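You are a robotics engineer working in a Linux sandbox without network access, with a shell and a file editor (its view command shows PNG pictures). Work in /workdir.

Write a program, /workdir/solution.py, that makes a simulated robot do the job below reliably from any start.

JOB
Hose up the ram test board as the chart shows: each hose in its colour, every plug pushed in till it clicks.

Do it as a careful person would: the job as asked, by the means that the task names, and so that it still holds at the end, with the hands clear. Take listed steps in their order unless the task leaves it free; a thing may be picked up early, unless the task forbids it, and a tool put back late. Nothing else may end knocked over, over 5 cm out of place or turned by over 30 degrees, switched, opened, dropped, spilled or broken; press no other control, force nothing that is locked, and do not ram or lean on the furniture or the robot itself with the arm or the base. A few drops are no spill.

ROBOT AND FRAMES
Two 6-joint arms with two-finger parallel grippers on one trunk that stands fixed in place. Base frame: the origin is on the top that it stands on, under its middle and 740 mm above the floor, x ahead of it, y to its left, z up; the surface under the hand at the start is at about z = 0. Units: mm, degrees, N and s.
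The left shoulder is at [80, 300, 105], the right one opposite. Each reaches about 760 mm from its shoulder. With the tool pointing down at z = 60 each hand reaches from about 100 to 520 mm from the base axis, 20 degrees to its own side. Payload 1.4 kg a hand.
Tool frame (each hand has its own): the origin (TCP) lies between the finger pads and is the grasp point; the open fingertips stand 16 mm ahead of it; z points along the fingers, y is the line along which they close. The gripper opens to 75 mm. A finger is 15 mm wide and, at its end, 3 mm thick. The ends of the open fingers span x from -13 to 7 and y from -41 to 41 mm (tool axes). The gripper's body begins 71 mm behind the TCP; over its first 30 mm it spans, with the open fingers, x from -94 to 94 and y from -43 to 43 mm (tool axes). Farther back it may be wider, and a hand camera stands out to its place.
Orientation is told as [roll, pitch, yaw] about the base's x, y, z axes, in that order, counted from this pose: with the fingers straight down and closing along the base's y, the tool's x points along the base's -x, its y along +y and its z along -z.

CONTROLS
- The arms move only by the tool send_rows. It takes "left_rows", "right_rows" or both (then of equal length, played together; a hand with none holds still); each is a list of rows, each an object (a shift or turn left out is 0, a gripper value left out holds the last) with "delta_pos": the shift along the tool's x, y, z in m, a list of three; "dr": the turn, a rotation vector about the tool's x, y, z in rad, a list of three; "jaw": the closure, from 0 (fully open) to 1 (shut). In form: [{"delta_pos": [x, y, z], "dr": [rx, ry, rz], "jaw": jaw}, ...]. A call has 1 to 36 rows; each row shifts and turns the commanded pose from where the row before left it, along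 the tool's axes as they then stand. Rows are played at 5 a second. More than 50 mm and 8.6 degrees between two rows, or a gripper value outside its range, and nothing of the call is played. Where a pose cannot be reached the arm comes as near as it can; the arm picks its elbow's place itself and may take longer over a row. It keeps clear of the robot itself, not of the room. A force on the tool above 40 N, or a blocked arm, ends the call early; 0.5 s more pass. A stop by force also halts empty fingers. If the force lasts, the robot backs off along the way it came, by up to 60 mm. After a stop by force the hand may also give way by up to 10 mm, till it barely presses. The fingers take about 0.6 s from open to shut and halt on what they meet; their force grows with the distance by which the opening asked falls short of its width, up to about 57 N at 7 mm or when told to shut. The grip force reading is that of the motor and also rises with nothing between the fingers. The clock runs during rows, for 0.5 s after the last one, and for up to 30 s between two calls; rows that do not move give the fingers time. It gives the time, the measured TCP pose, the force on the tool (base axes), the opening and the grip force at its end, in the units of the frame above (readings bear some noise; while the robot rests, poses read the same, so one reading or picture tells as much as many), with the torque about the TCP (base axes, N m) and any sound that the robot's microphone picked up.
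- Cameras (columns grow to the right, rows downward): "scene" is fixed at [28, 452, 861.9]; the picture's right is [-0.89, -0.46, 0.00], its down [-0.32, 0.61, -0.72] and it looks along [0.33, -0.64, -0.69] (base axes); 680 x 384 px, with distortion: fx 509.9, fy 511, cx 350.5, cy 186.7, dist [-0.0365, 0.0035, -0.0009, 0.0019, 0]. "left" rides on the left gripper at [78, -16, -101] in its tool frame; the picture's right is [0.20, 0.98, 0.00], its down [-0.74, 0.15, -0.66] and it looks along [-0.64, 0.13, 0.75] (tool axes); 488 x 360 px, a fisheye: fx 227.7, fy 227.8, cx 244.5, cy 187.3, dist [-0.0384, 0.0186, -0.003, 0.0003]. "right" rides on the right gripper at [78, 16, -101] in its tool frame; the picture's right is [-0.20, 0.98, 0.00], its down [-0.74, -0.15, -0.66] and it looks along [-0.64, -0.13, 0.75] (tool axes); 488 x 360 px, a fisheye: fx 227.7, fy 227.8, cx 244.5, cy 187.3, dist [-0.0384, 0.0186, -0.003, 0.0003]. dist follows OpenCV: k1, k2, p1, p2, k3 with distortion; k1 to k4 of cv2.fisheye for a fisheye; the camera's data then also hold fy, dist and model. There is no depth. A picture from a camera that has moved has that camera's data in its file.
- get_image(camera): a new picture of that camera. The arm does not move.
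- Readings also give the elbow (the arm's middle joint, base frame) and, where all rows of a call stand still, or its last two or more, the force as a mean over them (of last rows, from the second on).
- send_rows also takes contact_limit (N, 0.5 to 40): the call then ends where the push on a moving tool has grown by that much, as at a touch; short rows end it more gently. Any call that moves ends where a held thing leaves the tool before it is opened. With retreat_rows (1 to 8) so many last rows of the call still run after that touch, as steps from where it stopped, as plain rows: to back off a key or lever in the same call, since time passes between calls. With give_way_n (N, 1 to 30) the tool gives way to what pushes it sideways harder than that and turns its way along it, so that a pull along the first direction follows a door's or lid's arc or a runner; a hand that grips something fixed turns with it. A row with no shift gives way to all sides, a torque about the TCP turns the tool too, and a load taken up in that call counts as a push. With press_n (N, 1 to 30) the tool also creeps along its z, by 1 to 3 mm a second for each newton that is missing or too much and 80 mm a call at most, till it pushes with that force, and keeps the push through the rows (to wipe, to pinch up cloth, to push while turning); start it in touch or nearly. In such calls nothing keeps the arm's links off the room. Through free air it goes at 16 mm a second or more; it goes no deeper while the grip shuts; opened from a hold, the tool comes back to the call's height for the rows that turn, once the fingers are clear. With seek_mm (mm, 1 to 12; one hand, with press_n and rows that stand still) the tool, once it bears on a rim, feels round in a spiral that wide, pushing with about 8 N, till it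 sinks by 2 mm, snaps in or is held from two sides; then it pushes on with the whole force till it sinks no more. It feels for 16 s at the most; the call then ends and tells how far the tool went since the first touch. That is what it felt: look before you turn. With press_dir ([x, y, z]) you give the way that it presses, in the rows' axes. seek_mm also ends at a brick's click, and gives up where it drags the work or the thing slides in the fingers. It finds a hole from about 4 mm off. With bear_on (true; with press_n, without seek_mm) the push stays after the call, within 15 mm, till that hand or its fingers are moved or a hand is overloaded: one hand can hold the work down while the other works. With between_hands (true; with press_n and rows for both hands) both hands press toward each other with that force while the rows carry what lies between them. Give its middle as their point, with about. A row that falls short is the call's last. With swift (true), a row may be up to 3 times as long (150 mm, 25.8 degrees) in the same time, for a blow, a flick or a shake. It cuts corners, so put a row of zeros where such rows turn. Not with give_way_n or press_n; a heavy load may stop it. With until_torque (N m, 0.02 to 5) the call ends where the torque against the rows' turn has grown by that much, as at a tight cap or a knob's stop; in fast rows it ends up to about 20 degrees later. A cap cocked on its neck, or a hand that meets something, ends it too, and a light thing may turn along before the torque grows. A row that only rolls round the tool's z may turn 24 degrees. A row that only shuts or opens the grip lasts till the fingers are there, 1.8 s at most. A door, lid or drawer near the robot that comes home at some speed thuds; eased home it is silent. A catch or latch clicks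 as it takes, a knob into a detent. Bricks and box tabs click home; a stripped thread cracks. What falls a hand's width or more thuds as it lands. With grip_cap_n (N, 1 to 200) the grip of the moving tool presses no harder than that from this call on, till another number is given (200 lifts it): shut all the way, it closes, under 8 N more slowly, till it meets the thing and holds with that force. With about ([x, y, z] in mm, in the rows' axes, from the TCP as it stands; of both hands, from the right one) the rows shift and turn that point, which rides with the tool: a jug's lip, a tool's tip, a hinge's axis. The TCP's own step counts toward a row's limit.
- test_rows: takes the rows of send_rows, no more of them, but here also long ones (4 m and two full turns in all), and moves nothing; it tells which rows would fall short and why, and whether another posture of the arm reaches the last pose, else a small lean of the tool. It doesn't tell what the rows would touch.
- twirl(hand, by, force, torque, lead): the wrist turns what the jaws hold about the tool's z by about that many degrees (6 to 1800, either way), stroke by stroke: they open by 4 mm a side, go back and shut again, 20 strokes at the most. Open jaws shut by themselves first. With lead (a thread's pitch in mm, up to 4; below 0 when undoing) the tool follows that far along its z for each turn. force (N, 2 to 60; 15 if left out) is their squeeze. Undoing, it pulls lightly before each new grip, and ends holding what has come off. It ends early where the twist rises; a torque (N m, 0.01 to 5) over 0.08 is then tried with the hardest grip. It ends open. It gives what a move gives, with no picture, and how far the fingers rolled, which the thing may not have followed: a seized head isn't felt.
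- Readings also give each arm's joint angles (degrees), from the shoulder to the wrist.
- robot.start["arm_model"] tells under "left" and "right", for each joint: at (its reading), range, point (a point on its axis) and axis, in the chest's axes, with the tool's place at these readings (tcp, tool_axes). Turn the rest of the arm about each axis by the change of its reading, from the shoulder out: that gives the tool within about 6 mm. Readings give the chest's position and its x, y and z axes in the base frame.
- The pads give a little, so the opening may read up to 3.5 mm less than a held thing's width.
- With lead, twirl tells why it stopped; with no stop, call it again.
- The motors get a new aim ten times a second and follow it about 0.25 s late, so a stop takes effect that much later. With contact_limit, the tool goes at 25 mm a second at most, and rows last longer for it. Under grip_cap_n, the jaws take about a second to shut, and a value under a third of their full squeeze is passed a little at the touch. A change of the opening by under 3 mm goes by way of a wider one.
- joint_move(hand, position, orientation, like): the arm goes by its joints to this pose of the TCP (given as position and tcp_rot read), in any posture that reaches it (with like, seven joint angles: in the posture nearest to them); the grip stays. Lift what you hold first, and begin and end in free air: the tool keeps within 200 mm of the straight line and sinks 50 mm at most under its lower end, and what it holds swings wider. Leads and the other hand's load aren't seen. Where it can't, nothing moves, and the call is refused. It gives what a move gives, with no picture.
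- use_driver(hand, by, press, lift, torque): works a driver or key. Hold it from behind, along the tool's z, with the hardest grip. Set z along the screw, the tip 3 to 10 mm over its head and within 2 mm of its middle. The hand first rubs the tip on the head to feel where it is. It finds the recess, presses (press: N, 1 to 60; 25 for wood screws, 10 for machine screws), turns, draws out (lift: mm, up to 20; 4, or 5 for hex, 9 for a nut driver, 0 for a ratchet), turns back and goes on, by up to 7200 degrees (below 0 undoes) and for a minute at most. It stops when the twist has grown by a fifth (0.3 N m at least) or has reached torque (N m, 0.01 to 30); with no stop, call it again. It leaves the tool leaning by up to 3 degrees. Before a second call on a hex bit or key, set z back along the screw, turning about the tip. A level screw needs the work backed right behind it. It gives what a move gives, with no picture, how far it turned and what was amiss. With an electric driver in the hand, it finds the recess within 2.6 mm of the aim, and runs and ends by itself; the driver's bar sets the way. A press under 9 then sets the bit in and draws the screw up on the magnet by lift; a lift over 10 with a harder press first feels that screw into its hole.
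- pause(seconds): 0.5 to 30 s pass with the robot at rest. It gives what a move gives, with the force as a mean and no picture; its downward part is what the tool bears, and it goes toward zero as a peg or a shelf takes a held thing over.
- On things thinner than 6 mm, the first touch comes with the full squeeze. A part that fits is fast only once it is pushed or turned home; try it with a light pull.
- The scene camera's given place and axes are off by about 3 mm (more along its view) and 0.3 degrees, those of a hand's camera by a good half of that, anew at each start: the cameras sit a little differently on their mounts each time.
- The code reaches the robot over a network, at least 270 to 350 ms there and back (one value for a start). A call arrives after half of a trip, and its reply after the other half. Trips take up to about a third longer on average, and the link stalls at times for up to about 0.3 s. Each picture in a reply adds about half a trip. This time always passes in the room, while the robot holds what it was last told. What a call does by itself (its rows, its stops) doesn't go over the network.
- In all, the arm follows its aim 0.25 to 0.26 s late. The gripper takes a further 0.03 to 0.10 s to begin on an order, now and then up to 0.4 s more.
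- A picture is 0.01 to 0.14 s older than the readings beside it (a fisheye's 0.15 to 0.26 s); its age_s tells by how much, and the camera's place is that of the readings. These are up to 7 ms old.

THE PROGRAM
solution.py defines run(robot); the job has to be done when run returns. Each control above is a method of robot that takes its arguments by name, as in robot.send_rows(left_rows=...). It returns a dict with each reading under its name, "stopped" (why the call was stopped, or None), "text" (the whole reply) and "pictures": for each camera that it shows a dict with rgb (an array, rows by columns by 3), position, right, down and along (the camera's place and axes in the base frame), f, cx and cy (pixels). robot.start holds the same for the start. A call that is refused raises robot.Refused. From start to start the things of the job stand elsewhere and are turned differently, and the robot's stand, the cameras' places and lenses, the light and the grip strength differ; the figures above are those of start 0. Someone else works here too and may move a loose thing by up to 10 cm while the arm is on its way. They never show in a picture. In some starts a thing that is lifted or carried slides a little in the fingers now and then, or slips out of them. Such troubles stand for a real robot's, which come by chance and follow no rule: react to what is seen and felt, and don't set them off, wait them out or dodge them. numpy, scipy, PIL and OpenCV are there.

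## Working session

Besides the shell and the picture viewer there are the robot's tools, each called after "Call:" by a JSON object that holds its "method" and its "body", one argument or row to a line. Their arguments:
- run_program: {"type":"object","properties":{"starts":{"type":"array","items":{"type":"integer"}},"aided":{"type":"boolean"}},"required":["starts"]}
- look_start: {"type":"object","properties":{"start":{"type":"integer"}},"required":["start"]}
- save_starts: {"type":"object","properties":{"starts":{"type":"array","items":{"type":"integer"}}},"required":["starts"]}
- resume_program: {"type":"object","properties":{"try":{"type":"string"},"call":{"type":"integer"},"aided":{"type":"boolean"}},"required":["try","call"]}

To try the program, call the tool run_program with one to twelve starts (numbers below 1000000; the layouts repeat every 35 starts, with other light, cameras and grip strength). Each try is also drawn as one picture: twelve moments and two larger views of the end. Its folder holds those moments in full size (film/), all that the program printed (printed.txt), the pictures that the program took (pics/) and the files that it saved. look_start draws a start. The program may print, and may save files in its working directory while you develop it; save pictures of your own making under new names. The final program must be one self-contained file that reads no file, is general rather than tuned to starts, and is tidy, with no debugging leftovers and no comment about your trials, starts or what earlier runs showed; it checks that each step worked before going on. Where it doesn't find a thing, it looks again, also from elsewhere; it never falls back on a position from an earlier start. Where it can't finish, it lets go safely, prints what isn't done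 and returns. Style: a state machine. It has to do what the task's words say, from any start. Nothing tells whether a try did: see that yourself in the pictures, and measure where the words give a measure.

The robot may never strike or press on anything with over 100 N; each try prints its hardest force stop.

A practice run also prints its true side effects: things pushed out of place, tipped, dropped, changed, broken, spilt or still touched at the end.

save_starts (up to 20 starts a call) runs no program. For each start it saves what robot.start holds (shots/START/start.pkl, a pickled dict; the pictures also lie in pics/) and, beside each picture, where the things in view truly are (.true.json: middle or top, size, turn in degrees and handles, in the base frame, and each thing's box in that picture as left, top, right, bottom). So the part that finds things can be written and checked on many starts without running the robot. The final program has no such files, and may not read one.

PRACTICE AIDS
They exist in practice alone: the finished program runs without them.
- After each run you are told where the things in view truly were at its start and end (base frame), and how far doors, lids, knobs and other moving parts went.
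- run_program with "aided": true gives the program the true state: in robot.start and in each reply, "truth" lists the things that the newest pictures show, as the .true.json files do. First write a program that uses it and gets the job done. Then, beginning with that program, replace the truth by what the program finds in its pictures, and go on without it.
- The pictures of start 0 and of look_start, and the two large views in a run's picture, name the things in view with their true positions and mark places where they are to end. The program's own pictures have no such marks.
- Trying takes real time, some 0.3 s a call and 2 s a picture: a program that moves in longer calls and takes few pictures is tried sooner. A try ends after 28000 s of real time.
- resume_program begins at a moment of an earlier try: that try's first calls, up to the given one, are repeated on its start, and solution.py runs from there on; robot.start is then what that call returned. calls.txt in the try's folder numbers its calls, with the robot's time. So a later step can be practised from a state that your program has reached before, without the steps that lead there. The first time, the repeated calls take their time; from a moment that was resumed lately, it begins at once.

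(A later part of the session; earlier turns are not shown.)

```bash
cd /workdir; cat lib/20_survey.py lib/30_room.py
```

```text
# ---------------------------------------------------------------- the board, and the arms' true poses

PORTS = {'NOSE1': (55, 107, 41), 'TAIL1': (55, 27, 41), 'TAIL2': (55, -27, 41), 'NOSE2': (55, -107, 41), 'OUT': (-55, 145, 43),
         'P': (-55, 55, 43), 'A1': (-55, 13, 43), 'B1': (-55, -29, 43), 'A2': (-55, -71, 43), 'B2': (-55, -113, 43)}
PORT_POINTS = np.array(list(PORTS.values()), float)
PORT_HEIGHT = PORT_POINTS[:, 2].mean()


def ring_kernel(inner, outer, step):
    n = int(14 / step)
    r = np.hypot(*np.mgrid[-n:n + 1, -n:n + 1]) * step
    k = np.clip((r - inner) / step + 0.5, 0, 1) * np.clip((outer - r) / step + 0.5, 0, 1)
    return (k / k.sum()).astype(np.float32)


def find_rings(picture, T, grid):
    """Centres of the brass rings of free ports on a level grid, as seen from the camera pose T."""
    step = norm(grid[0, 1] - grid[0, 0])
    im = picture.sample(grid, T=T)
    yellow = ((im[..., 0] + im[..., 1]) / 2 - im[..., 2]) / (cv2.blur(im.mean(2), (int(25 / step),) * 2) + 25)

    def mean(image, inner, outer):
        return cv2.filter2D(image, -1, ring_kernel(inner, outer, step))

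    ring, hole = mean(yellow, 4.2, 7.8), mean(yellow, -1, 3)
    score = ring - 0.25 * hole - 0.75 * mean(yellow, 10, 13)
    clutter = np.sqrt(np.maximum(mean(yellow ** 2, 10.5, 13) - mean(yellow, 10.5, 13) ** 2, 0))
    peaks = (score == cv2.dilate(score, np.ones((11, 11)))) & (score - clutter > 0.04) & (ring - hole > 0.01)
    i, j = np.array(np.nonzero(peaks[1:-1, 1:-1])) + 1
    centres = grid[i, j]
    for before, after, axis in ((score[i - 1, j], score[i + 1, j], grid[1, 0] - grid[0, 0]),
                                (score[i, j - 1], score[i, j + 1], grid[0, 1] - grid[0, 0])):
        centres = centres + np.outer((before - after) / np.minimum(before - 2 * score[i, j] + after, -1e-9) / 2, axis)
    return centres


def is_bare(picture, port):
    """Whether the port at this place shows brass all round a dark hole."""
    centres = level_grid(port, 3, 3, 0.75).reshape(-1, 1, 3)
    ring, hole = (picture.sample(centres + radius * toward(np.arange(0, 360, 30))) for radius in (5.8, 1.0))
    yellow = ((ring[..., 0] + ring[..., 1]) / 2 - ring[..., 2]) / (ring.mean(-1) + 25)
    return ((yellow.min(1) > 0.165) & (np.sort(ring[..., 1], 1)[:, 1] > 1.08 * (hole[..., 1].mean(1) + 10))).any()


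def match_rings(rings, ports, reach):
    """For each port the ring that it is in the best near-rigid fit (or -1), and the fit's score."""
    seen, model = rings[:, 0] + 1j * rings[:, 1], ports[:, 0] + 1j * ports[:, 1]
    pairs = np.argwhere(np.abs(seen[:, None] - model) < reach)
    best, match = 0.0, np.full(len(ports), -1)
    for n, (i, j) in enumerate(pairs):
        for k, l in pairs[:n]:
            scale = (seen[i] - seen[k]) / (model[j] - model[l]) if j != l else 0
            if abs(scale - 1) < 0.2:
                d = np.abs(((model - model[j]) * scale + seen[i])[:, None] - seen)
                score = np.exp(-(d.min(1) / 7) ** 2).sum() - 0.3 * abs(seen[i] - model[j]) / reach
                if score > best:
                    best, match = score, np.where(d.min(1) < 9, d.argmin(1), -1)
    return match, best


class Survey:
    """Kalman estimate of the board's place, the joints' sag, and each arm's joint offsets, camera mount and foot."""

    BOARD, SAG = slice(0, 3), slice(3, 7)
    JOINTS = {'left': slice(7, 13), 'right': slice(22, 28)}
    MOUNT = {'left': slice(13, 19), 'right': slice(28, 34)}
    SHIFT = {'left': slice(19, 22), 'right': slice(34, 37)}
    WOBBLE = np.array([0.14] * 3 + [0.5] * 3)
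    HOME = np.array([0.0, 25.0, 76.0, 80.0, 90.0, 0.0])

    def __init__(self, mounts):
        self.mounts = mounts
        arm = np.r_[0, 0.2, -0.7, np.zeros(9), 3, 0, 2.7]
        doubt = np.r_[0.5, 0.4, 0.5, 3.0, 2.0, 3.0, [0.15] * 3, [1.3] * 3, [1.5] * 3]
        self.x = np.r_[300, -120, 0, 0.06, 0.13, 0.2, 0.9, arm, arm]
        self.P = np.diag(np.r_[200, 200, 2, 0.02, 0.04, 0.1, 0.25, doubt, doubt] ** 2)

    def board(self, x=None):
        bx, by, yaw = (self.x if x is None else x)[self.BOARD]
        return pose(about(2, yaw), [bx, by, 0])

    def port(self, name):
        return apply(self.board(), PORTS[name])

    def error(self, hand, q, x=None):
        """By how much the true joint angles exceed their readings q."""
        x = self.x if x is None else x
        return x[self.JOINTS[hand]] + (x[self.SAG] * gravity_torques(hand, q)) @ np.eye(6)[1:5]

    def mount(self, hand, x=None):
        return nudged(self.mounts[hand], (self.x if x is None else x)[self.MOUNT[hand]])

    def foot(self, hand, x):
        """An arm is mounted so that its joints' offsets turn the tool at its home pose, but hardly shift it."""
        read, true = forward(hand, self.HOME + np.outer([0, 1], x[self.JOINTS[hand]]))[:, :3, 3]
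        return DRAWN_FOOT[hand] + read - true + x[self.SHIFT[hand]]

    def camera(self, hand, q, x):
        return shifted(forward(hand, q + self.error(hand, q, x)), self.foot(hand, x) - FOOT[hand]) @ self.mount(hand, x)

    def learn(self, hand, q, picture, free, reach):
        """Finds the free ports in a hand's picture, learns from them and sets the picture's true pose."""
        picture.T = self.camera(hand, q, self.x)
        ports = apply(self.board(), PORT_POINTS[free])
        grid = apply(self.board(), level_grid(UP * PORT_HEIGHT, 70 + reach, 160 + reach, 1.0))
        rings = find_rings(picture, picture.T, grid)
        match, score = match_rings(rings, ports, reach)
        if score < (5.2 if reach > 100 else 3.5 if reach > 20 else 1.5):
            return 0
        x = np.r_[self.x, np.zeros(6)]
        P = np.diag(np.r_[np.zeros(len(self.x)), self.WOBBLE ** 2])
        P[:-6, :-6] = self.P
        prior, T = x.copy(), picture.T
        if reach > 100:
            x[:2] += (rings[match] - ports)[match >= 0, :2].mean(0)
        for final in (False, False, True):
            points, pixels = PORT_POINTS[free][match >= 0], picture.project(rings[match[match >= 0]], T).ravel()

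            def predict(v):
                return picture.project(apply(self.board(v), points), nudged(self.camera(hand, q, v), v[-6:])).ravel()

            y, H = jacobian(predict, x, 0.01)
            noise = np.eye(len(y)) * (0.3 if final else 0.8) ** 2
            gain = P @ H.T @ np.linalg.inv(H @ P @ H.T + noise)
            x = prior + gain @ (pixels - y - H @ (prior - x))
            T = nudged(self.camera(hand, q, x), x[-6:])
            if not final:
                grid = apply(self.board(x), level_grid(UP * PORT_HEIGHT, 75, 165, 1.0))
                rings = find_rings(picture, T, grid)
                if len(rings) < 2:
                    return 0
                d = norm((apply(self.board(x), PORT_POINTS[free])[:, None] - rings)[..., :2])
                match = np.where(d.min(1) < 3, d.argmin(1), -1)
                if (match >= 0).sum() < 2:
                    return 0
        if np.sqrt(np.mean((predict(x) - pixels) ** 2)) > 1.0 or np.abs(x[-6:] / self.WOBBLE).max() > 4:
            return 0
        self.x, self.P, picture.T = x[:-6], (P - gain @ H @ P)[:-6, :-6], T
        FOOT.update({side: self.foot(side, self.x) for side in SIDE})
        self.wobble = x[-6:]
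        return len(points)



# ---------------------------------------------------------------- shapes: hands, arms, hoses and what is in the way

HOSE_LENGTH, PLUG_LENGTH, PLUG_RADIUS, PIN_LENGTH = 290.0, 42.0, 7.5, 8.0
OPENING = 75.0

# Balls as x, y, z, radius and the room that they want; a finger's y counts from its pad.
FINGER = np.array([[x, r - 0.5, z, r, room] for z, r, room, xs in (
    (14, 2, 2, (2, -8)), (4, 4.5, 3, (1, -9, -18)), (-12, 8.5, 5, (-3, -17, -30)), (-32, 13.5, 7, (-8, -28, -46)),
    (-48, 14, 9, (-10, -35, -58, -80))) for x in xs])
PALM = np.array([[x, y, -70, 19, 10] for x in (-14, -45, -77) for y in (-31, 0, 31)]
                + [[-44, 0, z, 30, 12] for z in (-105, -140)]
                + [[25, 5, -120, 11, 10], [55, 10, -115, 11, 10], [85, 16, -110, 18, 10]], float)
LINK_RADII = np.array([38, 35, 35, 40, 36, 36, 36, 40, 55, 42, 42, 42, 50, 50], float)
FINGERS, HAND, NEAR_LINKS = 2 * len(FINGER), 2 * len(FINGER) + len(PALM), 4

# Boxes in the board's frame, as two corners: its plate and blocks, then the wall and the neighbours.
BLOCKS = np.array([[[-97, -180, -50], [97, 180, 10]], [[29, -178, 0], [71, 178, 42]],
                   [[-81, -134, 0], [-39, 76, 44]], [[-39, -110, 0], [-12, 10, 38]], [[-88, 124, 0], [-35, 164, 44]]], float)
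AROUND = np.array([[[325, -2000, 0], [900, 2000, 900]], [[-130, 540, 0], [900, 2000, 70]],
                   [[110, 480, 0], [900, 2000, 300]], [[-50, -2000, 0], [900, -500, 900]]], float)
CHART, CHART_SLOPE = np.array([[120, -218, -50], [400, 218, 270]], float), 0.45
TRUNK = np.array([[0, 0, 20, 60], [0, 0, 55, 58], [0, 0, 90, 52]] + [[-0.3 * s, 0, 120 + s, 36] for s in range(0, 500, 35)])
PLATES = np.array([[[30, 195, 0], [90, 405, 55]], [[30, -405, 0], [90, -195, 55]]], float)

Shape = namedtuple('Shape', 'centres radii room tool')


def hand_balls(hand, opening):
    finger = FINGER + [0, opening / 2, 0, 0, 0]
    return np.concatenate([finger, finger * [1, -1, 1, 1, 1], PALM * [1, SIDE[hand], 1, 1, 1]])


def arm_shape(hand, q, opening):
    """The balls that stand for an arm, and its tool's pose."""
    joints, axes, T = chain(hand, q)
    shoulder, elbow, bend, wrist = np.moveaxis(joints, -2, 0)
    motor, base = -SIDE[hand] * axes[..., 3, :], FOOT[hand] + 0 * wrist
    crook = 45 * np.cross(unit(bend - elbow), axes[..., 0, :])
    links = [wrist, wrist + 35 * motor, wrist + 62 * motor, bend]
    links += [bend + t * (elbow - bend) + t * crook for t in (0.2, 0.4, 0.6, 0.8)]
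    links += [elbow + t * (shoulder - elbow) for t in (0, 0.25, 0.5, 0.75)] + [base, base - 54 * UP]
    parts = hand_balls(hand, opening)
    return Shape(np.concatenate([apply(T, parts[:, :3]), np.stack(links, -2)], -2), np.r_[parts[:, 3], LINK_RADII],
                 np.r_[parts[:, 4], np.full(len(links), 15.0)], T)


def box_distance(points, box):
    d = np.abs(points - box.mean(0)) - (box[1] - box[0]) / 2
    return norm(np.maximum(d, 0)) + np.minimum(np.maximum(np.maximum(d[..., 0], d[..., 1]), d[..., 2]), 0)


def ball_distance(points, centres, radii):
    """From each point to the nearest of the balls."""
    a, b = points.astype(np.float32), centres.astype(np.float32)
    squares = dot(a, a)[..., None] + dot(b, b)[..., None, :] - 2 * a @ np.swapaxes(b, -1, -2)
    return (np.sqrt(np.maximum(squares, 0)) - np.asarray(radii, np.float32)).min(-1)


def cramp(hand, q, shape, extra=0.0):
    """How near an arm is to itself, to the plates under the arms and to the ends of its ranges: at 1 it is stuck."""
    centres, radii, far = shape.centres[..., :HAND, :], shape.radii[:HAND], slice(HAND + NEAR_LINKS + 1, None)
    own = (ball_distance(centres, shape.centres[..., far, :], shape.radii[far]) - radii).min(-1)
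    plates = (np.minimum(*(box_distance(centres, box) for box in PLATES)) - radii).min(-1)
    wrist_out = dot(shape.centres[..., HAND, :] - FOOT[hand], toward(SIDE[hand] * q[..., 0]))
    return np.max([(55 + extra / 2 - own) / 23, (24 + extra / 2 - plates) / 15, (75 - wrist_out) / 45, (10 - slack(q)) / 8], 0)


def along(plug, s):
    """The point on a plug's axis s behind its tip. A plug's pose has its origin at the tip and z toward the hose."""
    return plug[..., :3, 3] + s * plug[..., :3, 2]


def leaning(plug):
    """The way that a hose leaves a held plug: it is bent somewhat away from the hand, along the plug's x."""
    return unit(plug[..., :3, 2] + 0.35 * plug[..., :3, 0])


def curve(*knots):
    t = np.linspace(0.15, 1, 14)[:, None]
    return np.hstack([(1 - t) ** 3, 3 * t * (1 - t) ** 2, 3 * t * t * (1 - t), t ** 3]) @ np.stack(np.broadcast_arrays(*knots), -2)


def hanging(plug, drift=None):
    """The tip of the far plug of a hose that dangles from this one, and points along that hose.

    Drift is how far that tip was seen to be off its usual place: outward, sideways and up."""
    lean = leaning(plug)
    rise, rises = np.degrees(np.arcsin(np.clip(lean[..., 2], -1, 1))), [-90, -65, -20, 10, 40, 70]
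    out, drop = np.interp(rise, rises, [0, 60, 110, 128, 136, 132]), np.interp(rise, rises, [353, 338, 300, 268, 235, 205])
    offset = np.stack([out, 0 * out, -drop], -1) + (0 if drift is None else drift)
    tip = along(plug, 21) + (about(2, heading(lean)) @ offset[..., None])[..., 0]
    return tip, curve(along(plug, PLUG_LENGTH), along(plug, PLUG_LENGTH) + 90 * lean, tip + 220 * UP, tip)


def spanned(a, b):
    """Points along a hose between two plugs."""
    stiff = PLUG_LENGTH + np.maximum(230 - 0.6 * norm(along(a, 77) - along(b, 77)), 90)[..., None]
    return curve(along(a, PLUG_LENGTH), along(a, stiff), along(b, stiff), along(b, PLUG_LENGTH))


def tension(a, b):
    """How taut a hose between two plugs is, or how far it is drawn back over a hand that holds one: 1 is too much."""
    way = unit(along(b, 77) - along(a, 77))
    backs = np.maximum([-dot(way, a[..., :3, 0]), dot(way, b[..., :3, 0])], 0)
    stiff = 35 + 75 * backs
    needed = stiff.sum(0) + norm(along(a, PLUG_LENGTH + stiff[0, ..., None]) - along(b, PLUG_LENGTH + stiff[1, ..., None]))
    return np.maximum((needed - HOSE_LENGTH + 40) / 65, 0.92 * backs.max(0))


def arch(a, b):
    """Balls along a hose that stands between the ports at a and b; they grow toward the top, since it may lean."""
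    t = np.linspace(0, np.pi, 21)[:, None]
    height = 2 * HOSE_LENGTH / np.pi - norm(b - a) / 2 - 4
    return np.hstack([(a + b) / 2 + np.cos(t) * (a - b) / 2 + UP * (PLUG_LENGTH - PIN_LENGTH + height * np.sin(t)),
                      4 + 0.2 * height * np.sin(t)])


class Room:
    """The things that stand still: table, board, chart, the robot's trunk and the hoses that are in."""

    def __init__(self, survey):
        self.survey, self.chart = survey, CHART * [1, 3, 1]
        self.links, self.anchor = [], None  # the ports of the hoses that are in, and of one that is in with one plug
        self.reached_for = None  # the port of a plug that is to be taken, and so is not in the way

    def board_found(self):
        self.chart = CHART

    @property
    def free(self):
        return np.array([port != self.anchor and not any(port in link for link in self.links) for port in PORTS])

    def seated(self, port):
        """The pose of a plug that is home in a port; as no hand holds it, it has no x and y."""
        return pose(np.diag(UP), self.survey.port(port) - PIN_LENGTH * UP)

    def to_chart(self, points):
        p = apply(inv(self.survey.board()), points)
        return 0.91 * box_distance(p - CHART_SLOPE * p[..., 2:] * [1, 0, 0], self.chart)

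    def things(self, points):
        """Distance from the nearest hard thing on the table."""
        p, d = apply(inv(self.survey.board()), points), self.to_chart(points)
        for box in (*BLOCKS, *AROUND):
            d = np.minimum(d, box_distance(p, box))
        d = np.minimum(d, ball_distance(points, TRUNK[:, :3], TRUNK[:, 3]))
        taken = ~self.free & [port != self.reached_for for port in PORTS]
        if taken.any():
            plugs = PORT_POINTS[taken][:, None] + np.outer([7, 17, 27], UP)
            d = np.minimum(d, ball_distance(p, plugs.reshape(-1, 3), PLUG_RADIUS))
        return d

    def hard(self, points):
        return np.minimum(self.things(points), points[..., 2])

    def resting(self, points):
        """These points, each at the height of the axis of a plug that lies there on the table or the board."""
        p, z = apply(inv(self.survey.board()), points)[..., :2], 0.0
        for low, high in BLOCKS:
            z = np.maximum(z, high[2] * ((p > low[:2]) & (p < high[:2])).all(-1))
        return points * [1, 1, 0] + np.multiply.outer(z + PLUG_RADIUS, UP)

    def soft(self, points):
        """Distance from the nearest hose that is in."""
        if not self.links:
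            return np.full(points.shape[:-1], 999.0)
        balls = np.concatenate([arch(*map(self.survey.port, link)) for link in self.links])
        return ball_distance(points, balls[:, :3], balls[:, 3])

    def leeway(self, points, ends, balls, above=0.0):
        """How near the lines from near these points to their ends come to a ball or, above that height, a thing."""
        line = (points + 18 * unit(ends - points))[..., None, :]
        line = line + np.linspace(0, 1, 24)[:, None] ** 1.5 * (ends[..., None, :] - line)
        return np.minimum(ball_distance(line, *balls), np.where(line[..., 2] > above, self.things(line), 99)).min(-1)
```

```bash
cd /workdir; cat lib/35_plugs.py lib/60_plan.py lib/90_main.py
```

```text
# ---------------------------------------------------------------- seeing plugs

WOOD = np.array([165.0, 130.0, 90.0])
SLEEVE_MIDDLE = 31.0


def wood_colour(rgb):
    """The middle colour of the bench top in a picture, if it shows enough of it."""
    pixels = rgb[::3, ::3].reshape(-1, 3).astype(float)
    r, g, b = pixels.T
    wood = pixels[(g > 60) & (r > 1.03 * g) & (r < 1.55 * g) & (b < 0.85 * g) & (b > 0.45 * g)]
    return np.median(wood, 0) if len(wood) > 0.08 * len(pixels) else None


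def shares(rgb):
    """For each hose colour, and for bare metal, how much each pixel of a balanced picture belongs to it."""
    def behind(image):
        return cv2.morphologyEx(cv2.blur(image, (3, 3)), cv2.MORPH_CLOSE, cv2.getStructuringElement(cv2.MORPH_ELLIPSE, (35, 35)))

    r, g, b = rgb.astype(np.float32).transpose(2, 0, 1)
    top, warmth = np.maximum(np.maximum(r, g), b) + 1, (r - b) / (r + b + 20)
    ground = np.clip(behind(warmth), -0.2, 0.27)
    orange = np.clip(((r - g) / (r + g + 20) - 0.15) / 0.14, 0, 1)
    blue = np.clip(((ground - warmth) / (ground + 0.5) - 0.31) / 0.31, 0, 1)
    dark = np.clip((np.log(np.minimum(behind(top), 170) / top) - 0.2) / 0.4, 0, 1)
    black = dark * np.clip((0.245 - warmth) / 0.09, 0, 1) * (1 - cv2.dilate(np.maximum(blue, orange), np.ones((3, 3))))
    metal = np.clip((0.26 - np.abs(warmth)) / 0.13, 0, 1) * np.clip((top - 65) / 35, 0, 1)
    return {'orange': orange, 'blue': blue, 'black': black, 'metal': metal, 'shade': -np.log(np.minimum(top, 190) + 10)}


def patch(lengths, widths, radius=0.0):
    """Points on a plug: behind its tip, to its side, and toward the eye, as far as they lie on a round of that radius."""
    return np.array([[s, u, np.sqrt(max(radius ** 2 - u ** 2, 0))] for s in lengths for u in widths])


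# Pairs of patches, in the hose's colour and beside it: both sides of the sleeve, both of the hose, and the sleeve's end.
PATCHES = [patch(lengths, side * np.array(widths))
           for lengths, pair in (((26, 29, 32, 35), ((2.5, 4.2, 5.5), (7.5, 9.0))), ((45, 50, 55, 60, 65), ((0.5, 2.0), (4.0, 5.6))))
           for side in (1, -1) for widths in pair]
PATCHES += [patch((23.1, 24.8), (-4, -1.3, 1.3, 4), 6.5), patch((20.9, 19.2), (-4, -1.3, 1.3, 4), 7.0)]
PATCH_POINTS = np.concatenate(PATCHES) - [SLEEVE_MIDDLE, 0, 0]
PATCH_MEANS = np.repeat(np.diag([1 / len(p) for p in PATCHES]), [len(p) for p in PATCHES], 0)
METAL_POINTS = np.concatenate([patch((3, 7), (0,), 2.2), patch((13, 16, 19), (-2.5, 2.5), 7.0)]) - [SLEEVE_MIDDLE, 0, 0]


def features(picture, colour, centres, axes):
    """For plugs with their sleeves at these centres: the contrast of each pair of patches, and the metal's showing."""
    side = unit(np.cross(axes, picture.T[:3, 3] - centres))
    frames = np.stack([axes, side, np.cross(side, axes)], 1)
    points = centres[:, None] + PATCH_POINTS @ frames
    own = picture.sample(points, picture.shares[colour]) @ PATCH_MEANS
    contrast = own[:, ::2] - own[:, 1::2]
    if colour == 'black':  # it may stand before dark things, so any step in shade counts
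        shade = picture.sample(points, picture.shares['shade']) @ PATCH_MEANS
        step = shade[:, ::2] - shade[:, 1::2]
        contrast = 1.45 * step / (np.abs(step) + [0.45, 0.45, 0.25, 0.25, 0.45]) * own[:, [0, 2, 8]].mean(1, keepdims=True)
    metal = picture.sample(centres[:, None] + METAL_POINTS @ frames, picture.shares['metal']).mean(1)
    return np.column_stack([contrast, np.clip(metal / 0.5, 0.35 * np.clip(2 * axes[:, 2] - 0.4, 0, 1), 1)])


def likeness(pictures, colour, centres, axes):
    """Near 1 for a plug that shows well in all the pictures, and about a half or less where there is none."""
    parts = np.concatenate([[features(p, colour, centres[i:i + 4000], axes[i:i + 4000]) for p in pictures]
                            for i in range(0, len(centres), 4000)], 1)
    parts = (parts + np.sqrt(parts * parts + 0.04)) / 2
    return np.exp((np.log(parts) @ [0.2, 0.2, 0.11, 0.11, 0.2, 0.18]).mean(0))


def plug_pose(centre, axis):
    side = unit(np.cross(UP + [1e-6, 0, 0], axis))
    return pose(np.column_stack([np.cross(side, axis), side, axis]), centre - SLEEVE_MIDDLE * axis)


def score_of(pictures, colour, plug):
    return likeness(pictures, colour, along(plug, SLEEVE_MIDDLE)[None], plug[None, :3, 2])[0]


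def refine(pictures, colour, plug, level=False):
    """The best pose near this one, by a shrinking random search; a level plug keeps its height."""
    freedom = np.array([1, 1, 0 if level else 1])
    mean, root = np.r_[along(plug, SLEEVE_MIDDLE), plug[:3, 2]], np.diag(np.r_[3.0 * freedom, 0.15 * freedom])
    for _ in range(10):
        tries = mean + RANDOM.normal(size=(300, 6)) @ root.T
        tries[:, 3:] = unit(tries[:, 3:])
        best = tries[np.argsort(-likeness(pictures, colour, tries[:, :3], tries[:, 3:]))[:40]]
        mean = best.mean(0)
        root = np.linalg.cholesky(np.cov(best.T) + 0.15 * root @ root.T + 1e-9 * np.eye(6))
    return plug_pose(mean[:3], unit(mean[3:]))


def find_plugs(pictures, colour, points, axes, count, level=False):
    """Scores and poses of plugs with their sleeve near one of the points and their hose along one of the axes."""
    def filled(offsets):
        return np.min([np.concatenate([p.sample(part[:, None] + offsets @ p.T[:3, :3].T, p.shares[colour]).mean(1)
                                       for part in np.array_split(points, len(points) // 30000 + 1)])
                       for p in pictures], 0) if len(points) else np.zeros(0)

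    points = points[filled(np.zeros((1, 3))) > 0.4]
    ring = toward(np.arange(0, 360, 45))
    blob = filled(4 * ring) - 0.6 * filled(14 * ring)
    points = points[np.argsort(-blob)[:min(600, (blob > 0.25).sum())]]
    if not len(points):
        return []
    scores = likeness(pictures, colour, np.repeat(points, len(axes), 0), np.tile(axes, (len(points), 1)))
    scores, found = scores.reshape(len(points), -1), []
    while len(found) < count and scores.max() > 0.25:
        i, j = np.unravel_index(scores.argmax(), scores.shape)
        plug = refine(pictures, colour, plug_pose(points[i], axes[j]), level)
        found.append((score_of(pictures, colour, plug), plug))
        scores[(norm(points - points[i]) < 8) | (norm(points - along(plug, SLEEVE_MIDDLE)) < 14)] = 0
    return sorted(found, key=lambda item: -item[0])


def trace(pictures, colour, plug):
    """Points along the first stretch of a plug's hose, by a beam search for a thin line in all the pictures."""
    paths, ways, scores = along(plug, PLUG_LENGTH)[None, None], plug[None, :3, 2], np.zeros(1)
    for _ in range(8):
        parents = np.resize(np.arange(len(paths)), 6000)
        new = unit(ways[parents] + RANDOM.normal(0, 0.17, (len(parents), 3)))
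        points = paths[parents, -1:] + new[:, None] * np.array([[4.7], [9.3], [14.0]])
        scores = scores[parents] - 2 * norm(new - ways[parents]) ** 2
        for p in pictures:
            side, image = 6 * unit(np.cross(new, p.T[:3, 3] - points[:, 1]))[:, None], p.shares[colour]
            beside = np.maximum(p.sample(points + side, image), p.sample(points - side, image))
            scores += np.maximum(p.sample(points, image) - beside, 0).mean(1)
        best = np.argsort(-scores)[:150]
        paths, ways, scores = np.concatenate([paths[parents], points], 1)[best], new[best], scores[best]
    return paths[:30].mean(0)


def clutter(picture, plug):
    """How much of the places for the fingers, on both sides of a lying plug, is taken by hoses."""
    places = apply(plug, [[4, side * y, s] for side in (1, -1) for y in (11, 14, 17) for s in (16, 21, 26, 31)])
    return sum(picture.sample(places[None], picture.shares[colour]).mean() for colour in ('orange', 'blue', 'black'))


def hidden(picture, points, room):
    """Whether each point lies outside the picture, or behind something."""
    eye, off = picture.T[:3, 3], picture.project(points) - picture.centre
    outside = (norm(off) > 0.485 * picture.rgb.shape[1]) | (off[..., 1] < 3 - picture.centre[1])
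    centres, radii = (np.concatenate(parts) for parts in zip(*picture.arms))
    far = norm(centres - eye) > radii + 25
    return outside | (room.leeway(points, eye + 0 * points, (centres[far], radii[far]), 12) < 1)


# ---------------------------------------------------------------- holding plugs

BITE, HOVER = 29.0, 55.0
SLANTS = np.arange(55.0, 64.1, 3.0)  # at others, the hand's body meets the hose or its camera the table
SLANT_COSTS = np.abs(SLANTS - 61) / 4
HEADINGS = np.arange(-180.0, 180.0, 5.0)


def grip_at(slant, depth=7.0):
    """A plug's pose in the tool's frame. When the plug stands upright, the fingers lean by slant from straight down."""
    R = np.swapaxes(facing(0, slant), -1, -2)
    return pose(R, np.array([-5, 0, depth]) - BITE * R[..., 2])


def squeezed(grip):
    """The pose that a plug between the open fingers takes when they shut, with its x pointing away from the hand."""
    R = facing(0, slant_of(grip)).T @ about(2, 180 * (slant_of(grip) < 0))
    return pose(R, along(grip, BITE) * [1, 0, 1] - BITE * R[:, 2])


def slant_of(grip):
    return np.degrees(np.arctan2(-grip[..., 0, 2], -grip[..., 2, 2]))


def holding(plugs, headings, grip):
    """Tool poses that hold plugs with this grip, turned about the plugs' axes."""
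    return plugs @ pose(about(2, headings), np.zeros(3)) @ inv(grip)


def approaches(plug, headings, slants, depth, upright=0.0):
    """Tool poses on the way to a plug: hovering, close to it, and round it. Upright eases the slant farther off."""
    ease = np.clip(90 * np.sign(slants) - slants, -upright, upright)
    return np.stack([backed(holding(plug, headings, grip_at(slants + ease, depth)), HOVER),
                     holding(plug, headings, grip_at(slants + ease / 4, depth) @ pose(np.eye(3), np.multiply.outer(
                         np.sign(slants), [20, 0, 0]))),
                     holding(plug, headings, grip_at(slants, depth))], -3)


def bulge(hand, plug, hose):
    """For each heading and slant, a cost for how near a hand that takes this plug comes to the points of its hose."""
    points, balls = apply(inv(holding(plug, HEADINGS[:, None], grip_at(SLANTS))), hose), hand_balls(hand, 40.0)
    return (np.maximum(11 - ball_distance(points, balls[:, :3], balls[:, 3]).min(-1), 0) / 5) ** 2


def twist(plugs, far_headings, finals, span):
    """By how much a hose ends up twisted that hangs from these plugs and is taken by its far plug at these headings.

    Finals are the headings that the near and the far plug end with, and span that of the way between their ports."""
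    start = heading(leaning(plugs))
    across = (toward(start + 90)[..., None, :] @ plugs[..., :3, :3])[..., 0, :]
    return wrap(finals[0] + heading(across) - start - 90) + wrap(finals[1] - far_headings) - 2 * wrap(span - start)


# ---------------------------------------------------------------- which hose next, and which hand to which port

# The chart: each hose's colour and its two ports.
HOSES = [('black', 'OUT', 'P'), ('orange', 'NOSE1', 'B1'), ('blue', 'TAIL1', 'A1'), ('blue', 'TAIL2', 'A2'),
         ('orange', 'NOSE2', 'B2')]
HIGH_OVER_PORT = 95.0
PUSHES = [(14, 2.0), (18, 4.5)]  # the force, and by how many degrees the plug is rocked meanwhile
UNFIT = 99.0

# A plug's way in: the hand, the port, and a cost for each heading of the hand and each slant of its grip.
Seat = namedtuple('Seat', 'hand port costs')


def seat_steps(room, port, grips):
    """For each heading and grip the tool's poses high over a port, half way down, with the plug home, and drawn back."""
    home = pose(about(2, HEADINGS[:, None]), room.seated(port)[:3, 3]) @ inv(grips)
    return np.stack([shifted(home, HIGH_OVER_PORT * UP), shifted(home, 45 * UP), home, backed(home, HOVER)], 2)


def seat_costs(rig, hand, port, grips, limit=0.85):
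    """For each heading and grip, a cost for how tight it is to plug in; the arm must also have room to press."""
    q = inverse(hand, seat_steps(rig.room, port, grips))
    tight, within = np.full(q.shape[:2], 2.0), np.nonzero(slack(q).min(-1) > 3)
    home = q[within][:, 2]
    pressing = home + PUSHES[-1][0] * bending(hand, home, grips[within[1]])
    tight[within] = np.maximum(rig.crowding({hand: q[within]}, opening=13.5, alone=True).max(-1),
                               cramp(hand, pressing, arm_shape(hand, pressing, 13.0)) - 0.2)
    return np.where(tight < limit, 10 * tight ** 2 + np.maximum(25 - slack(q).min(-1), 0) / 30, UNFIT)


def leading_costs(room, port, far_port, anchored):
    """For each heading at a port, a cost for how badly the hose leads from the hand toward its other port."""
    plugs, far = pose(about(2, HEADINGS), room.survey.port(port) + 45 * UP), room.seated(far_port)
    astray = wrap(HEADINGS - heading(far[:3, 3] - plugs[0, :3, 3]))
    return ((astray / 130) ** 2 + anchored * 10 * tension(plugs, far) ** 2)[:, None]


def make_plan(rig, hoses, colours):
    """The best order for the hoses that begins with one of these colours, and the two seats for its first hose."""
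    room, links = rig.room, rig.room.links

    @cache
    def beside(hand, port, other):
        room.links = links + [other[1:]] if other else links
        costs = seat_costs(rig, hand, port, grip_at(SLANTS)) + SLANT_COSTS
        room.links = links
        return costs

    @cache
    def best_seats(hose, earlier):
        def seat(hand, port, far_port, anchored):
            costs = np.max([beside(hand, port, other) for other in earlier or [None]], 0)
            return Seat(hand, port, costs + leading_costs(room, port, far_port, anchored))

        options = [(seat(first, a, b, False), seat(second, b, a, True))
                   for (a, b), first, second in product(permutations(hose[1:]), SIDE, SIDE)]
        same_hand = 8 + 1.5 * len(links + list(earlier))  # the second plug then has to be put down and taken anew
        over_arch = 2.0 * ('NOSE1' in hose and any('TAIL1' in other for other in (*links, *earlier)))
        totals = [a.costs.min() + b.costs.min() + same_hand * (a.hand == b.hand) + over_arch for a, b in options]
        return min(totals), options[np.argmin(totals)]

    order = min((order for order in permutations(hoses) if order[0][0] in colours),
                key=lambda order: sum(0.99 ** i * best_seats(hose, frozenset(order[:i]))[0] for i, hose in enumerate(order)))
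    return list(order), best_seats(order[0], frozenset())[1]


def run(robot):
    Job(robot).run()
```

```bash
cd /workdir; cat lib/40_rig.py
```

```text
# ---------------------------------------------------------------- moving the arms

SHAKE = np.outer([1, -1, 0.7, -0.7, 0.45, -0.45, 0.2, 0], [0.7, 0.8, 0.8, 1.0, 1.0, 1.2])
REST = np.array([-35.0, -30.0, 125.0, 45.0, 90.0, 0.0])
LEVERS = np.array([1, 1, 0.8, 0.6, 0.5, 0.4])
SOFTNESS = np.array([0.8, 0.78, 0.85, 5.9, 6.6, 6.5])  # degrees for each N m
HOSE_GRIP, PLUG_GRIP, MORE_THAN_PLUG = 2.0, 10.0, 17.8


class Setback(Exception):
    """A step could not be planned, or did not do what it should."""


def effort(hand, a, b):
    """How many rows at full speed it takes from the joint angles a to b, if these are near each other."""
    length, angle = gap(forward(hand, a), forward(hand, b))
    return np.maximum(np.maximum(length / 42, angle / 7.5), np.abs(b - a).max(-1) / 11)


def timed(knots, pace=1.0, ramp=2):
    """Each hand's joint angles, row by row, along its knots; the speed rises and falls smoothly over ramp rows."""
    knots = {hand: np.concatenate([np.linspace(a, b, 8, endpoint=False) for a, b in zip(k, k[1:])] + [k[-1:]])
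             for hand, k in knots.items()}
    ends = np.cumsum(np.r_[0, np.max([effort(hand, k[:-1], k[1:]) for hand, k in knots.items()], 0) + 1e-6])
    count = int(np.ceil(max(ends[-1] + ramp, min(ends[-1] / pace + ramp, 36), 2 * ramp)))
    t = np.arange(count) + 0.5
    s = np.cumsum(np.sin(np.pi / 2 * np.minimum(np.minimum(t, count - t) / ramp, 1)) ** 2)
    return {hand: np.array([np.interp(s / s[-1], ends / ends[-1], joint) for joint in k.T]).T for hand, k in knots.items()}


def bending(hand, q, grip):
    """By how many degrees each joint has to be told to go on for the held plug to press down with one newton."""
    heights = (forward(hand, q[..., None, :] + 0.01 * np.eye(7, 6)) @ grip[..., None, :, :])[..., 2, 3]
    return 18 / np.pi * (heights[..., 6:] - heights[..., :6]) * SOFTNESS


def distance(a, b):
    """A measure of the way between two sets of joint angles."""
    return norm((a - b) * LEVERS)


def cheapest_way(costs, toll):
    """The nodes from the first to the second; each edge's toll is added to its cost only once a best way takes it."""
    paid = set()
    while True:
        before, way = dijkstra(costs, indices=1, return_predecessors=True)[1], [0]
        while way[-1] != 1:
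            way.append(before[way[-1]])
        fresh = [edge for edge in zip(way, way[1:]) if edge not in paid]
        if not fresh:
            return way
        for i, j in fresh:
            costs[i, j] = costs[j, i] = costs[i, j] + toll(i, j)
            paid |= {(i, j), (j, i)}


class Arm:
    """One arm, addressed in true joint angles and poses: the survey's errors are taken off each command."""

    def __init__(self, rig, hand):
        self.rig, self.hand = rig, hand
        self.aim = self.joints()
        self.doubt = 25.0
        self.grip, self.sure = None, True
        self.resting = self.adrift = False
        self.barred = np.full((1, 6), 999.0)

    def reading(self, name):
        return self.rig.state[f'{self.hand}_{name}']

    def joints(self):
        return np.delete(self.reading('joint angles'), 2)

    def true(self, q):
        return q + self.rig.survey.error(self.hand, q)

    def goal(self):
        """The true joint angles that the arm is told to hold."""
        return self.true(self.aim)

    def tool(self):
        return forward(self.hand, self.true(self.joints()))

    def plug(self):
        return self.tool() @ self.grip

    def shape(self):
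        return arm_shape(self.hand, self.true(self.joints()), self.reading('opening'))

    def rows(self, path):
        """The rows that lead through these true joint angles, and the commanded angles after each."""
        aims = path - self.rig.survey.error(self.hand, path - self.rig.survey.error(self.hand, path))
        poses = forward(self.hand, np.vstack([self.aim, aims]))
        return [{'delta_pos': (D[:3, 3] / 1000).tolist(), 'dr': np.radians(rotvec(D[:3, :3])).tolist()}
                for D in inv(poses[:-1]) @ poses[1:]], aims

    def move(self, *poses, pace=1.0, ramp=2, shake=0.0, **options):
        """A straight move through the poses; a dying shake at its end works the joints through their friction."""
        poses = [forward(self.hand, self.goal()), *poses]
        knots = inverse(self.hand, np.array([poses[0]] + [between(a, b, t) for a, b in zip(poses, poses[1:])
                                                          for t in (1 / 3, 2 / 3, 1)]))
        if slack(knots[1:]).min() < min(-1, slack(knots[0]) - 1):
            raise Setback('a pose is out of reach')
        path = timed({self.hand: knots}, pace, ramp)[self.hand]
        self.rig.play({self.hand: np.vstack([path, path[-1] + shake * SHAKE]) if shake else path}, **options)

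    def settle(self, tool, **options):
        """Goes to a pose as exactly as the joints allow; returns by how much the command has to lie off it."""
        bias = np.zeros(3)
        for attempt in range(3):
            self.move(shifted(tool, bias), pace=0.5, shake=0.7 if attempt else 1.0, **options)
            miss = tool[:3, 3] - self.tool()[:3, 3]
            if norm(miss) < 1.3 or attempt == 2:
                break
            bias += 0.7 * miss
        return bias

    def jaws(self, opening):
        """Opens the fingers so wide, or shuts them; returns the opening that they come to."""
        if opening:
            self.grip = None
        self.rig.play({self.hand: np.tile(self.goal(), (3, 1))}, opening=opening)
        return self.reading('opening')

    def sync(self):
        """After a stop the commanded pose is known only roughly: a move by the joints, on the spot, sets it anew."""
        if self.adrift:
            self.adrift, aim = False, self.joints()
            with suppress(self.rig.robot.Refused):
                self.rig.take(self.rig.robot.joint_move(hand=self.hand, position=self.reading('position'),
                                                        orientation=self.reading('tcp_rot'), like=self.reading('joint angles')))
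                self.aim = aim

    def bear(self, plug, offsets, tilts, forces):
        """Leads the held plug through these offsets and tilts about its tip, pressing it down with these forces."""
        plugs = pose(Rot.from_rotvec(tilts, degrees=True).as_matrix() @ plug[:3, :3], plug[:3, 3] + offsets)
        path = inverse(self.hand, plugs @ inv(self.grip))
        self.rig.play({self.hand: path + np.outer(forces, bending(self.hand, path[0], self.grip))})

    def feel(self, plug, radius, rows):
        """Sets the plug down lightly and rubs its tip round in a dying spiral, so that it drops into a hole nearby."""
        k = np.arange(rows)
        offsets = toward(60.0 * k) * np.interp(k, [5, 8, rows - 1], [0, radius, 0])[:, None]
        self.bear(plug, offsets + np.outer(np.interp(k, [0, 4], [5, -2]), UP), 0 * offsets, np.interp(k, [2, 5], [0, 2]))

    def push(self, plug, force, tilt):
        """Pushes the plug down and eases off again, rocking it meanwhile so that it does not jam."""
        ramp, rocking = int(force / 3) + 1, int(5 * tilt)
        k = np.arange(2 * ramp + rocking)
        tilts = toward(60.0 * k) * np.interp(k, [1, ramp + 0.7 * rocking, ramp + rocking + 2], [0, tilt, 0])[:, None]
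        self.bear(plug, -6 * UP, tilts, np.interp(k, [-1, ramp - 1, ramp + rocking - 1, k[-1]], [2, force, force, 0]))


class Rig:
    """The robot's two arms and their cameras, with the means to plan their moves."""

    def __init__(self, robot):
        self.robot, self.state = robot, robot.start
        FOOT.update(DRAWN_FOOT)
        self.arms = {hand: Arm(self, hand) for hand in SIDE}
        self.survey = Survey({hand: inv(forward(hand, arm.joints())) @ Picture(robot.start['pictures'][hand]).T
                              for hand, arm in self.arms.items()})
        self.room = Room(self.survey)
        self.woods = {hand: [] for hand in SIDE}
        self.dangling = self.drift = None
        self.sounds = ''

    def take(self, reply):
        self.state = {**self.state, **reply}
        self.sounds += str(reply.get('heard') or '')
        return reply

    def check_grips(self):
        for hand, arm in self.arms.items():
            if arm.grip is not None and arm.reading('opening') < HOSE_GRIP:
                arm.grip = None
                raise Setback(f'the plug has slipped from the {hand} hand')
            if arm.grip is not None and arm.reading('opening') < PLUG_GRIP and arm.sure:
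                arm.grip, arm.sure = backed(arm.grip, 25), False
                raise Setback(f'the plug has slid through the {hand} hand')

    def play(self, paths, opening=None, **options):
        """Plays paths of true joint angles together."""
        for hand in paths:
            self.arms[hand].sync()
        plans = {hand: self.arms[hand].rows(path) for hand, path in paths.items()}
        if opening is not None:
            for rows, _ in plans.values():
                rows[0]['jaw'] = float(1 - opening / OPENING)
        for i in range(0, min(map(len, paths.values())), 36):
            reply = self.take(self.robot.send_rows(
                **{f'{hand}_rows': rows[i:i + 36] for hand, (rows, _) in plans.items()}, **options))
            barred = [hand for hand in paths if any(key.startswith(f'{hand} hand out of reach') for key in reply)]
            for hand, (_, aims) in plans.items():
                self.arms[hand].aim, self.arms[hand].resting = aims[i:i + 36][-1], False
            for hand in SIDE if reply['stopped'] else barred:
                arm = self.arms[hand]
                arm.aim, arm.adrift = arm.joints(), True
                if hand in barred:
                    arm.barred = np.vstack([arm.barred, arm.goal()])
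            self.check_grips()
            if reply['stopped'] or barred:
                raise Setback('a move was cut short')

    def pause(self, seconds):
        self.take(self.robot.pause(seconds=seconds))
        self.check_grips()

    def look(self, hand, reach=12):
        """A new picture from a hand, with the best estimate of its true pose."""
        picture = Picture(self.take(self.robot.get_image(camera=hand))['pictures'][hand])
        read = shifted(picture.T @ inv(self.survey.mounts[hand]), FOOT[hand] - DRAWN_FOOT[hand])
        picture.hand, picture.q = hand, inverse(hand, read)
        picture.ports = self.survey.learn(hand, picture.q, picture, self.room.free, reach)
        self.woods[hand] += [wood for wood in [wood_colour(picture.rgb)] if wood is not None]
        picture.shares = shares(picture.rgb * (WOOD / np.median(self.woods[hand] or [WOOD], 0)))
        picture.arms = [arm.shape()[:2] for arm in self.arms.values()]
        return picture

    def arm_crowding(self, hand, q, shape, other, extra):
        arm, centres, radii = self.arms[hand], shape.centres[..., :-2, :], shape.radii[:-2]
        room = shape.room[:-2] + extra + arm.doubt
        tight = [1 - (self.room.hard(centres) - radii) / room, 0.9 - distance(q[..., None, :], arm.barred) / 25]
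        if other:
            tight.append(1 - (ball_distance(centres, other.centres, other.radii) - radii - 22) / (room + 10))
        depth = np.maximum(30 + extra - self.room.soft(centres) + radii, 0)
        tight.append((0.84 + extra / 40) * (1 - np.exp(-depth / 35)))
        return reduce(np.maximum, [t.max(-1) for t in tight], cramp(hand, q, shape, extra))

    def hose_crowding(self, moving, shapes, reaching):
        holders = [hand for hand, arm in self.arms.items() if arm.grip is not None]
        ends = [shapes[hand].tool @ self.arms[hand].grip for hand in holders]
        carried, tight, hose, distances = any(hand in moving for hand in holders), 0.0, None, []
        if holders and self.room.anchor:
            ends.append(self.room.seated(self.room.anchor))
        if len(ends) == 2:
            tight, hose = carried * tension(*ends), spanned(*ends)
        elif holders:
            tight = carried * np.minimum((ends[0][..., 2, 0] + 0.2) / 0.45, 0.95)  # or the hose falls over the hand
            hose = hanging(ends[0], self.drift)[1] if self.dangling else None
        if self.dangling in moving:
            palm = shapes[self.dangling].centres[..., FINGERS:, :], shapes[self.dangling].radii[FINGERS:]
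            distances += [self.room.hard(hose), self.room.soft(hose), ball_distance(hose, *palm) + 20]
        if hose is not None and not reaching:
            distances += [ball_distance(hose, *shapes[hand][:2]) for hand in SIDE if hand not in holders]
        return reduce(np.maximum, [np.minimum(0.8 - d.min(-1) / 50, 0.98) for d in distances], tight)

    def crowding(self, joints, extra=0.0, opening=None, reaching=False, alone=False):
        """How tight these stacks of joint angles are, by hand: 0 is roomy, and at 1 something touches.

        A hand that is reaching may touch the hose in work; one that is alone minds neither that nor the other arm."""
        shapes = {hand: arm_shape(hand, joints.get(hand, arm.goal()),
                                  opening if opening and hand in joints and arm.grip is None else arm.reading('opening'))
                  for hand, arm in self.arms.items()}
        tight = [self.arm_crowding(hand, q, shapes[hand], None if alone else shapes[OTHER[hand]], extra)
                 for hand, q in joints.items()]
        return reduce(np.maximum, tight, 0.0 if alone else self.hose_crowding(joints, shapes, reaching))

    def choose(self, poses, cost, limit=0.7, **options):
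        """The index of the cheapest candidate with room. Poses go by hand, candidate and the steps of a candidate."""
        joints = {hand: inverse(hand, T if T.ndim == 4 else T[:, None]) for hand, T in poses.items()}
        order = np.flatnonzero(np.min([slack(q).min(1) for q in joints.values()], 0) > 10 - 8 * limit)
        order, best, lowest = order[np.argsort(cost[order])], None, np.inf
        for i in range(0, len(order), 60):
            part = order[i:i + 60]
            if cost[part[0]] >= lowest:
                break
            tight = self.crowding({hand: q[part] for hand, q in joints.items()}, **options).max(1)
            total = np.where(tight < limit, cost[part] + 10 * tight ** 2, np.inf)
            if total.min() < lowest:
                best, lowest = part[total.argmin()], total.min()
        return best, lowest

    def roadmap(self, hands, ends, boldness, count=300):
        """Joint angles for these hands: ways out of both ends, and random ones beside and above the line between them."""
        def tools(nodes, change):
            return np.stack([inverse(hand, change(forward(hand, nodes[:, i]))) for i, hand in enumerate(hands)], 1)

        escapes = np.concatenate([tools(ends, lambda T: shifted(backed(T, back), rise * UP))
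                                  for rise, back in ((50, 0), (110, 0), (170, 0), (0, 70), (70, 70), (150, 70))])
        line = ends[0] + spread(-0.1, 1.1, count)[:, None, None] * (ends[1] - ends[0])
        noise = RANDOM.normal([0, -8, -5, 0, 0, 0], [15, 15, 20, 25, 20, 20], line.shape) * spread(0.2, 1.3, count)[:, None, None]
        lifts = boldness * RANDOM.normal([0, 0, 60], [45, 45, 55], (count, 3))
        nodes = np.concatenate([line + boldness * noise, tools(line, lambda T: shifted(T, lifts)) + noise / 4])
        return escapes, RANDOM.permutation(nodes)

    def route(self, goals):
        """Waypoints from the present joint angles to the goals: the best way through a lazily checked random roadmap."""
        def tight(nodes, extra=15.0):
            return self.crowding({hand: nodes[:, i] for i, hand in enumerate(goals)}, extra)

        def line(a, b):
            return np.linspace(a, b, int(norm(distance(a, b)) / 2) + 3)

        way = ends = np.array([[self.arms[hand].goal() for hand in goals], list(goals.values())])
        at_ends = tight(ends, 0).max()
        for boldness in (1.0, 1.8):
            escapes, nodes = self.roadmap(goals, ends, boldness)
            nodes = np.concatenate([ends, way[1:-1], escapes[tight(escapes, 0) < 1],
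                                    nodes[np.argsort(np.maximum(tight(nodes), 0.4), kind='stable')[:38]]])
            way = nodes[cheapest_way(norm(distance(nodes[:, None], nodes)) + 25,
                                     lambda i, j: 500 * (tight(line(nodes[i], nodes[j])) ** 6).sum())]
            worst = max(tight(line(a, b), 0).max() for a, b in zip(way, way[1:]))
            if worst < max(0.6, at_ends + 0.1):
                break
        if worst > max(1, at_ends + 0.2):
            raise Setback('there is no free way for the arm')
        return [dict(zip(goals, node)) for node in way]

    def travel(self, goals, shake=0.0, opening=None):
        """Takes the arms to true joint angles, round whatever is in the way, and gently if they hold a hose."""
        way = self.route(goals)
        loaded = any(self.arms[hand].grip is not None for hand in goals)
        legs = [timed({hand: np.array([a[hand], b[hand]]) for hand in goals}, *((0.7, 9) if loaded else (1.0, 2)))
                for a, b in zip(way, way[1:])]
        if shake:
            legs.append({hand: q + shake * SHAKE for hand, q in goals.items()})
        while legs:
            paths = legs.pop(0)
            while legs and sum(max(map(len, p.values())) for p in (paths, legs[0])) <= 36:
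                paths = {hand: np.vstack([paths[hand], more]) for hand, more in legs.pop(0).items()}
            self.play(paths, opening)

    def rest(self, hand):
        """Folds an arm out of the other one's way."""
        if not self.arms[hand].resting:
            joints = REST + spread(-1, 1, 3000).reshape(-1, 6) * [50, 35, 35, 35, 0, 0]
            best, _ = self.choose({hand: forward(hand, joints)}, norm(joints - REST) / 25, limit=1.0, extra=15.0)
            if best is None:
                raise Setback('there is no place to rest')
            self.travel({hand: joints[best]})
            self.arms[hand].resting = True

    def viewpoints(self, hand, targets, near, far, count=4000):
        """Random tool poses within reach that show one of the targets, and their cameras' poses."""
        R = facing(spread(-150, 150, count), spread(-30, 75, count), spread(-40, 40, count))
        sight = (R @ unit(spread([-0.45, -0.35, 1], [-0.1, 0.35, 1], count))[..., None])[..., 0]
        eyes = RANDOM.choice(np.atleast_2d(targets), count) - sight * spread(near, far, count)[:, None]
        tools = pose(R, eyes - R @ self.survey.mount(hand)[:3, 3])
        tools = tools[slack(inverse(hand, tools)) > 8]
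        return tools, tools @ self.survey.mount(hand)

    def shows(self, hand, cameras, points, fingers=False):
        """Which of the points lie in each camera's picture, clear of its hand or else at least of its palm."""
        d = unit(apply(inv(cameras), points))
        x, _, z = np.moveaxis(d @ self.survey.mount(hand)[:3, :3].T, -1, 0)
        return (d[..., 2] > 0.56) & (d[..., 1] > -0.95 * d[..., 2]) & (-x < (1.4 if fingers else 0.6) * z)

    def detour(self, hand, tools):
        """A cost for the way from here to each of these poses."""
        return distance(inverse(hand, tools), self.arms[hand].goal()) / 100

    def view(self, hand, tools, cost, reach=12, shake=0.0):
        """A picture from the best of these tool poses."""
        loose = np.clip(2 - gravity_torques(hand, inverse(hand, tools))[:, 0], 0, 2)  # a shoulder without load has play
        best, _ = self.choose({hand: tools}, cost + self.detour(hand, tools) + 2 * loose, limit=0.5, extra=8.0)
        if best is None:
            raise Setback('there is no place to look from')
        self.travel({hand: inverse(hand, tools[best])}, shake)
        return self.look(hand, reach)
```

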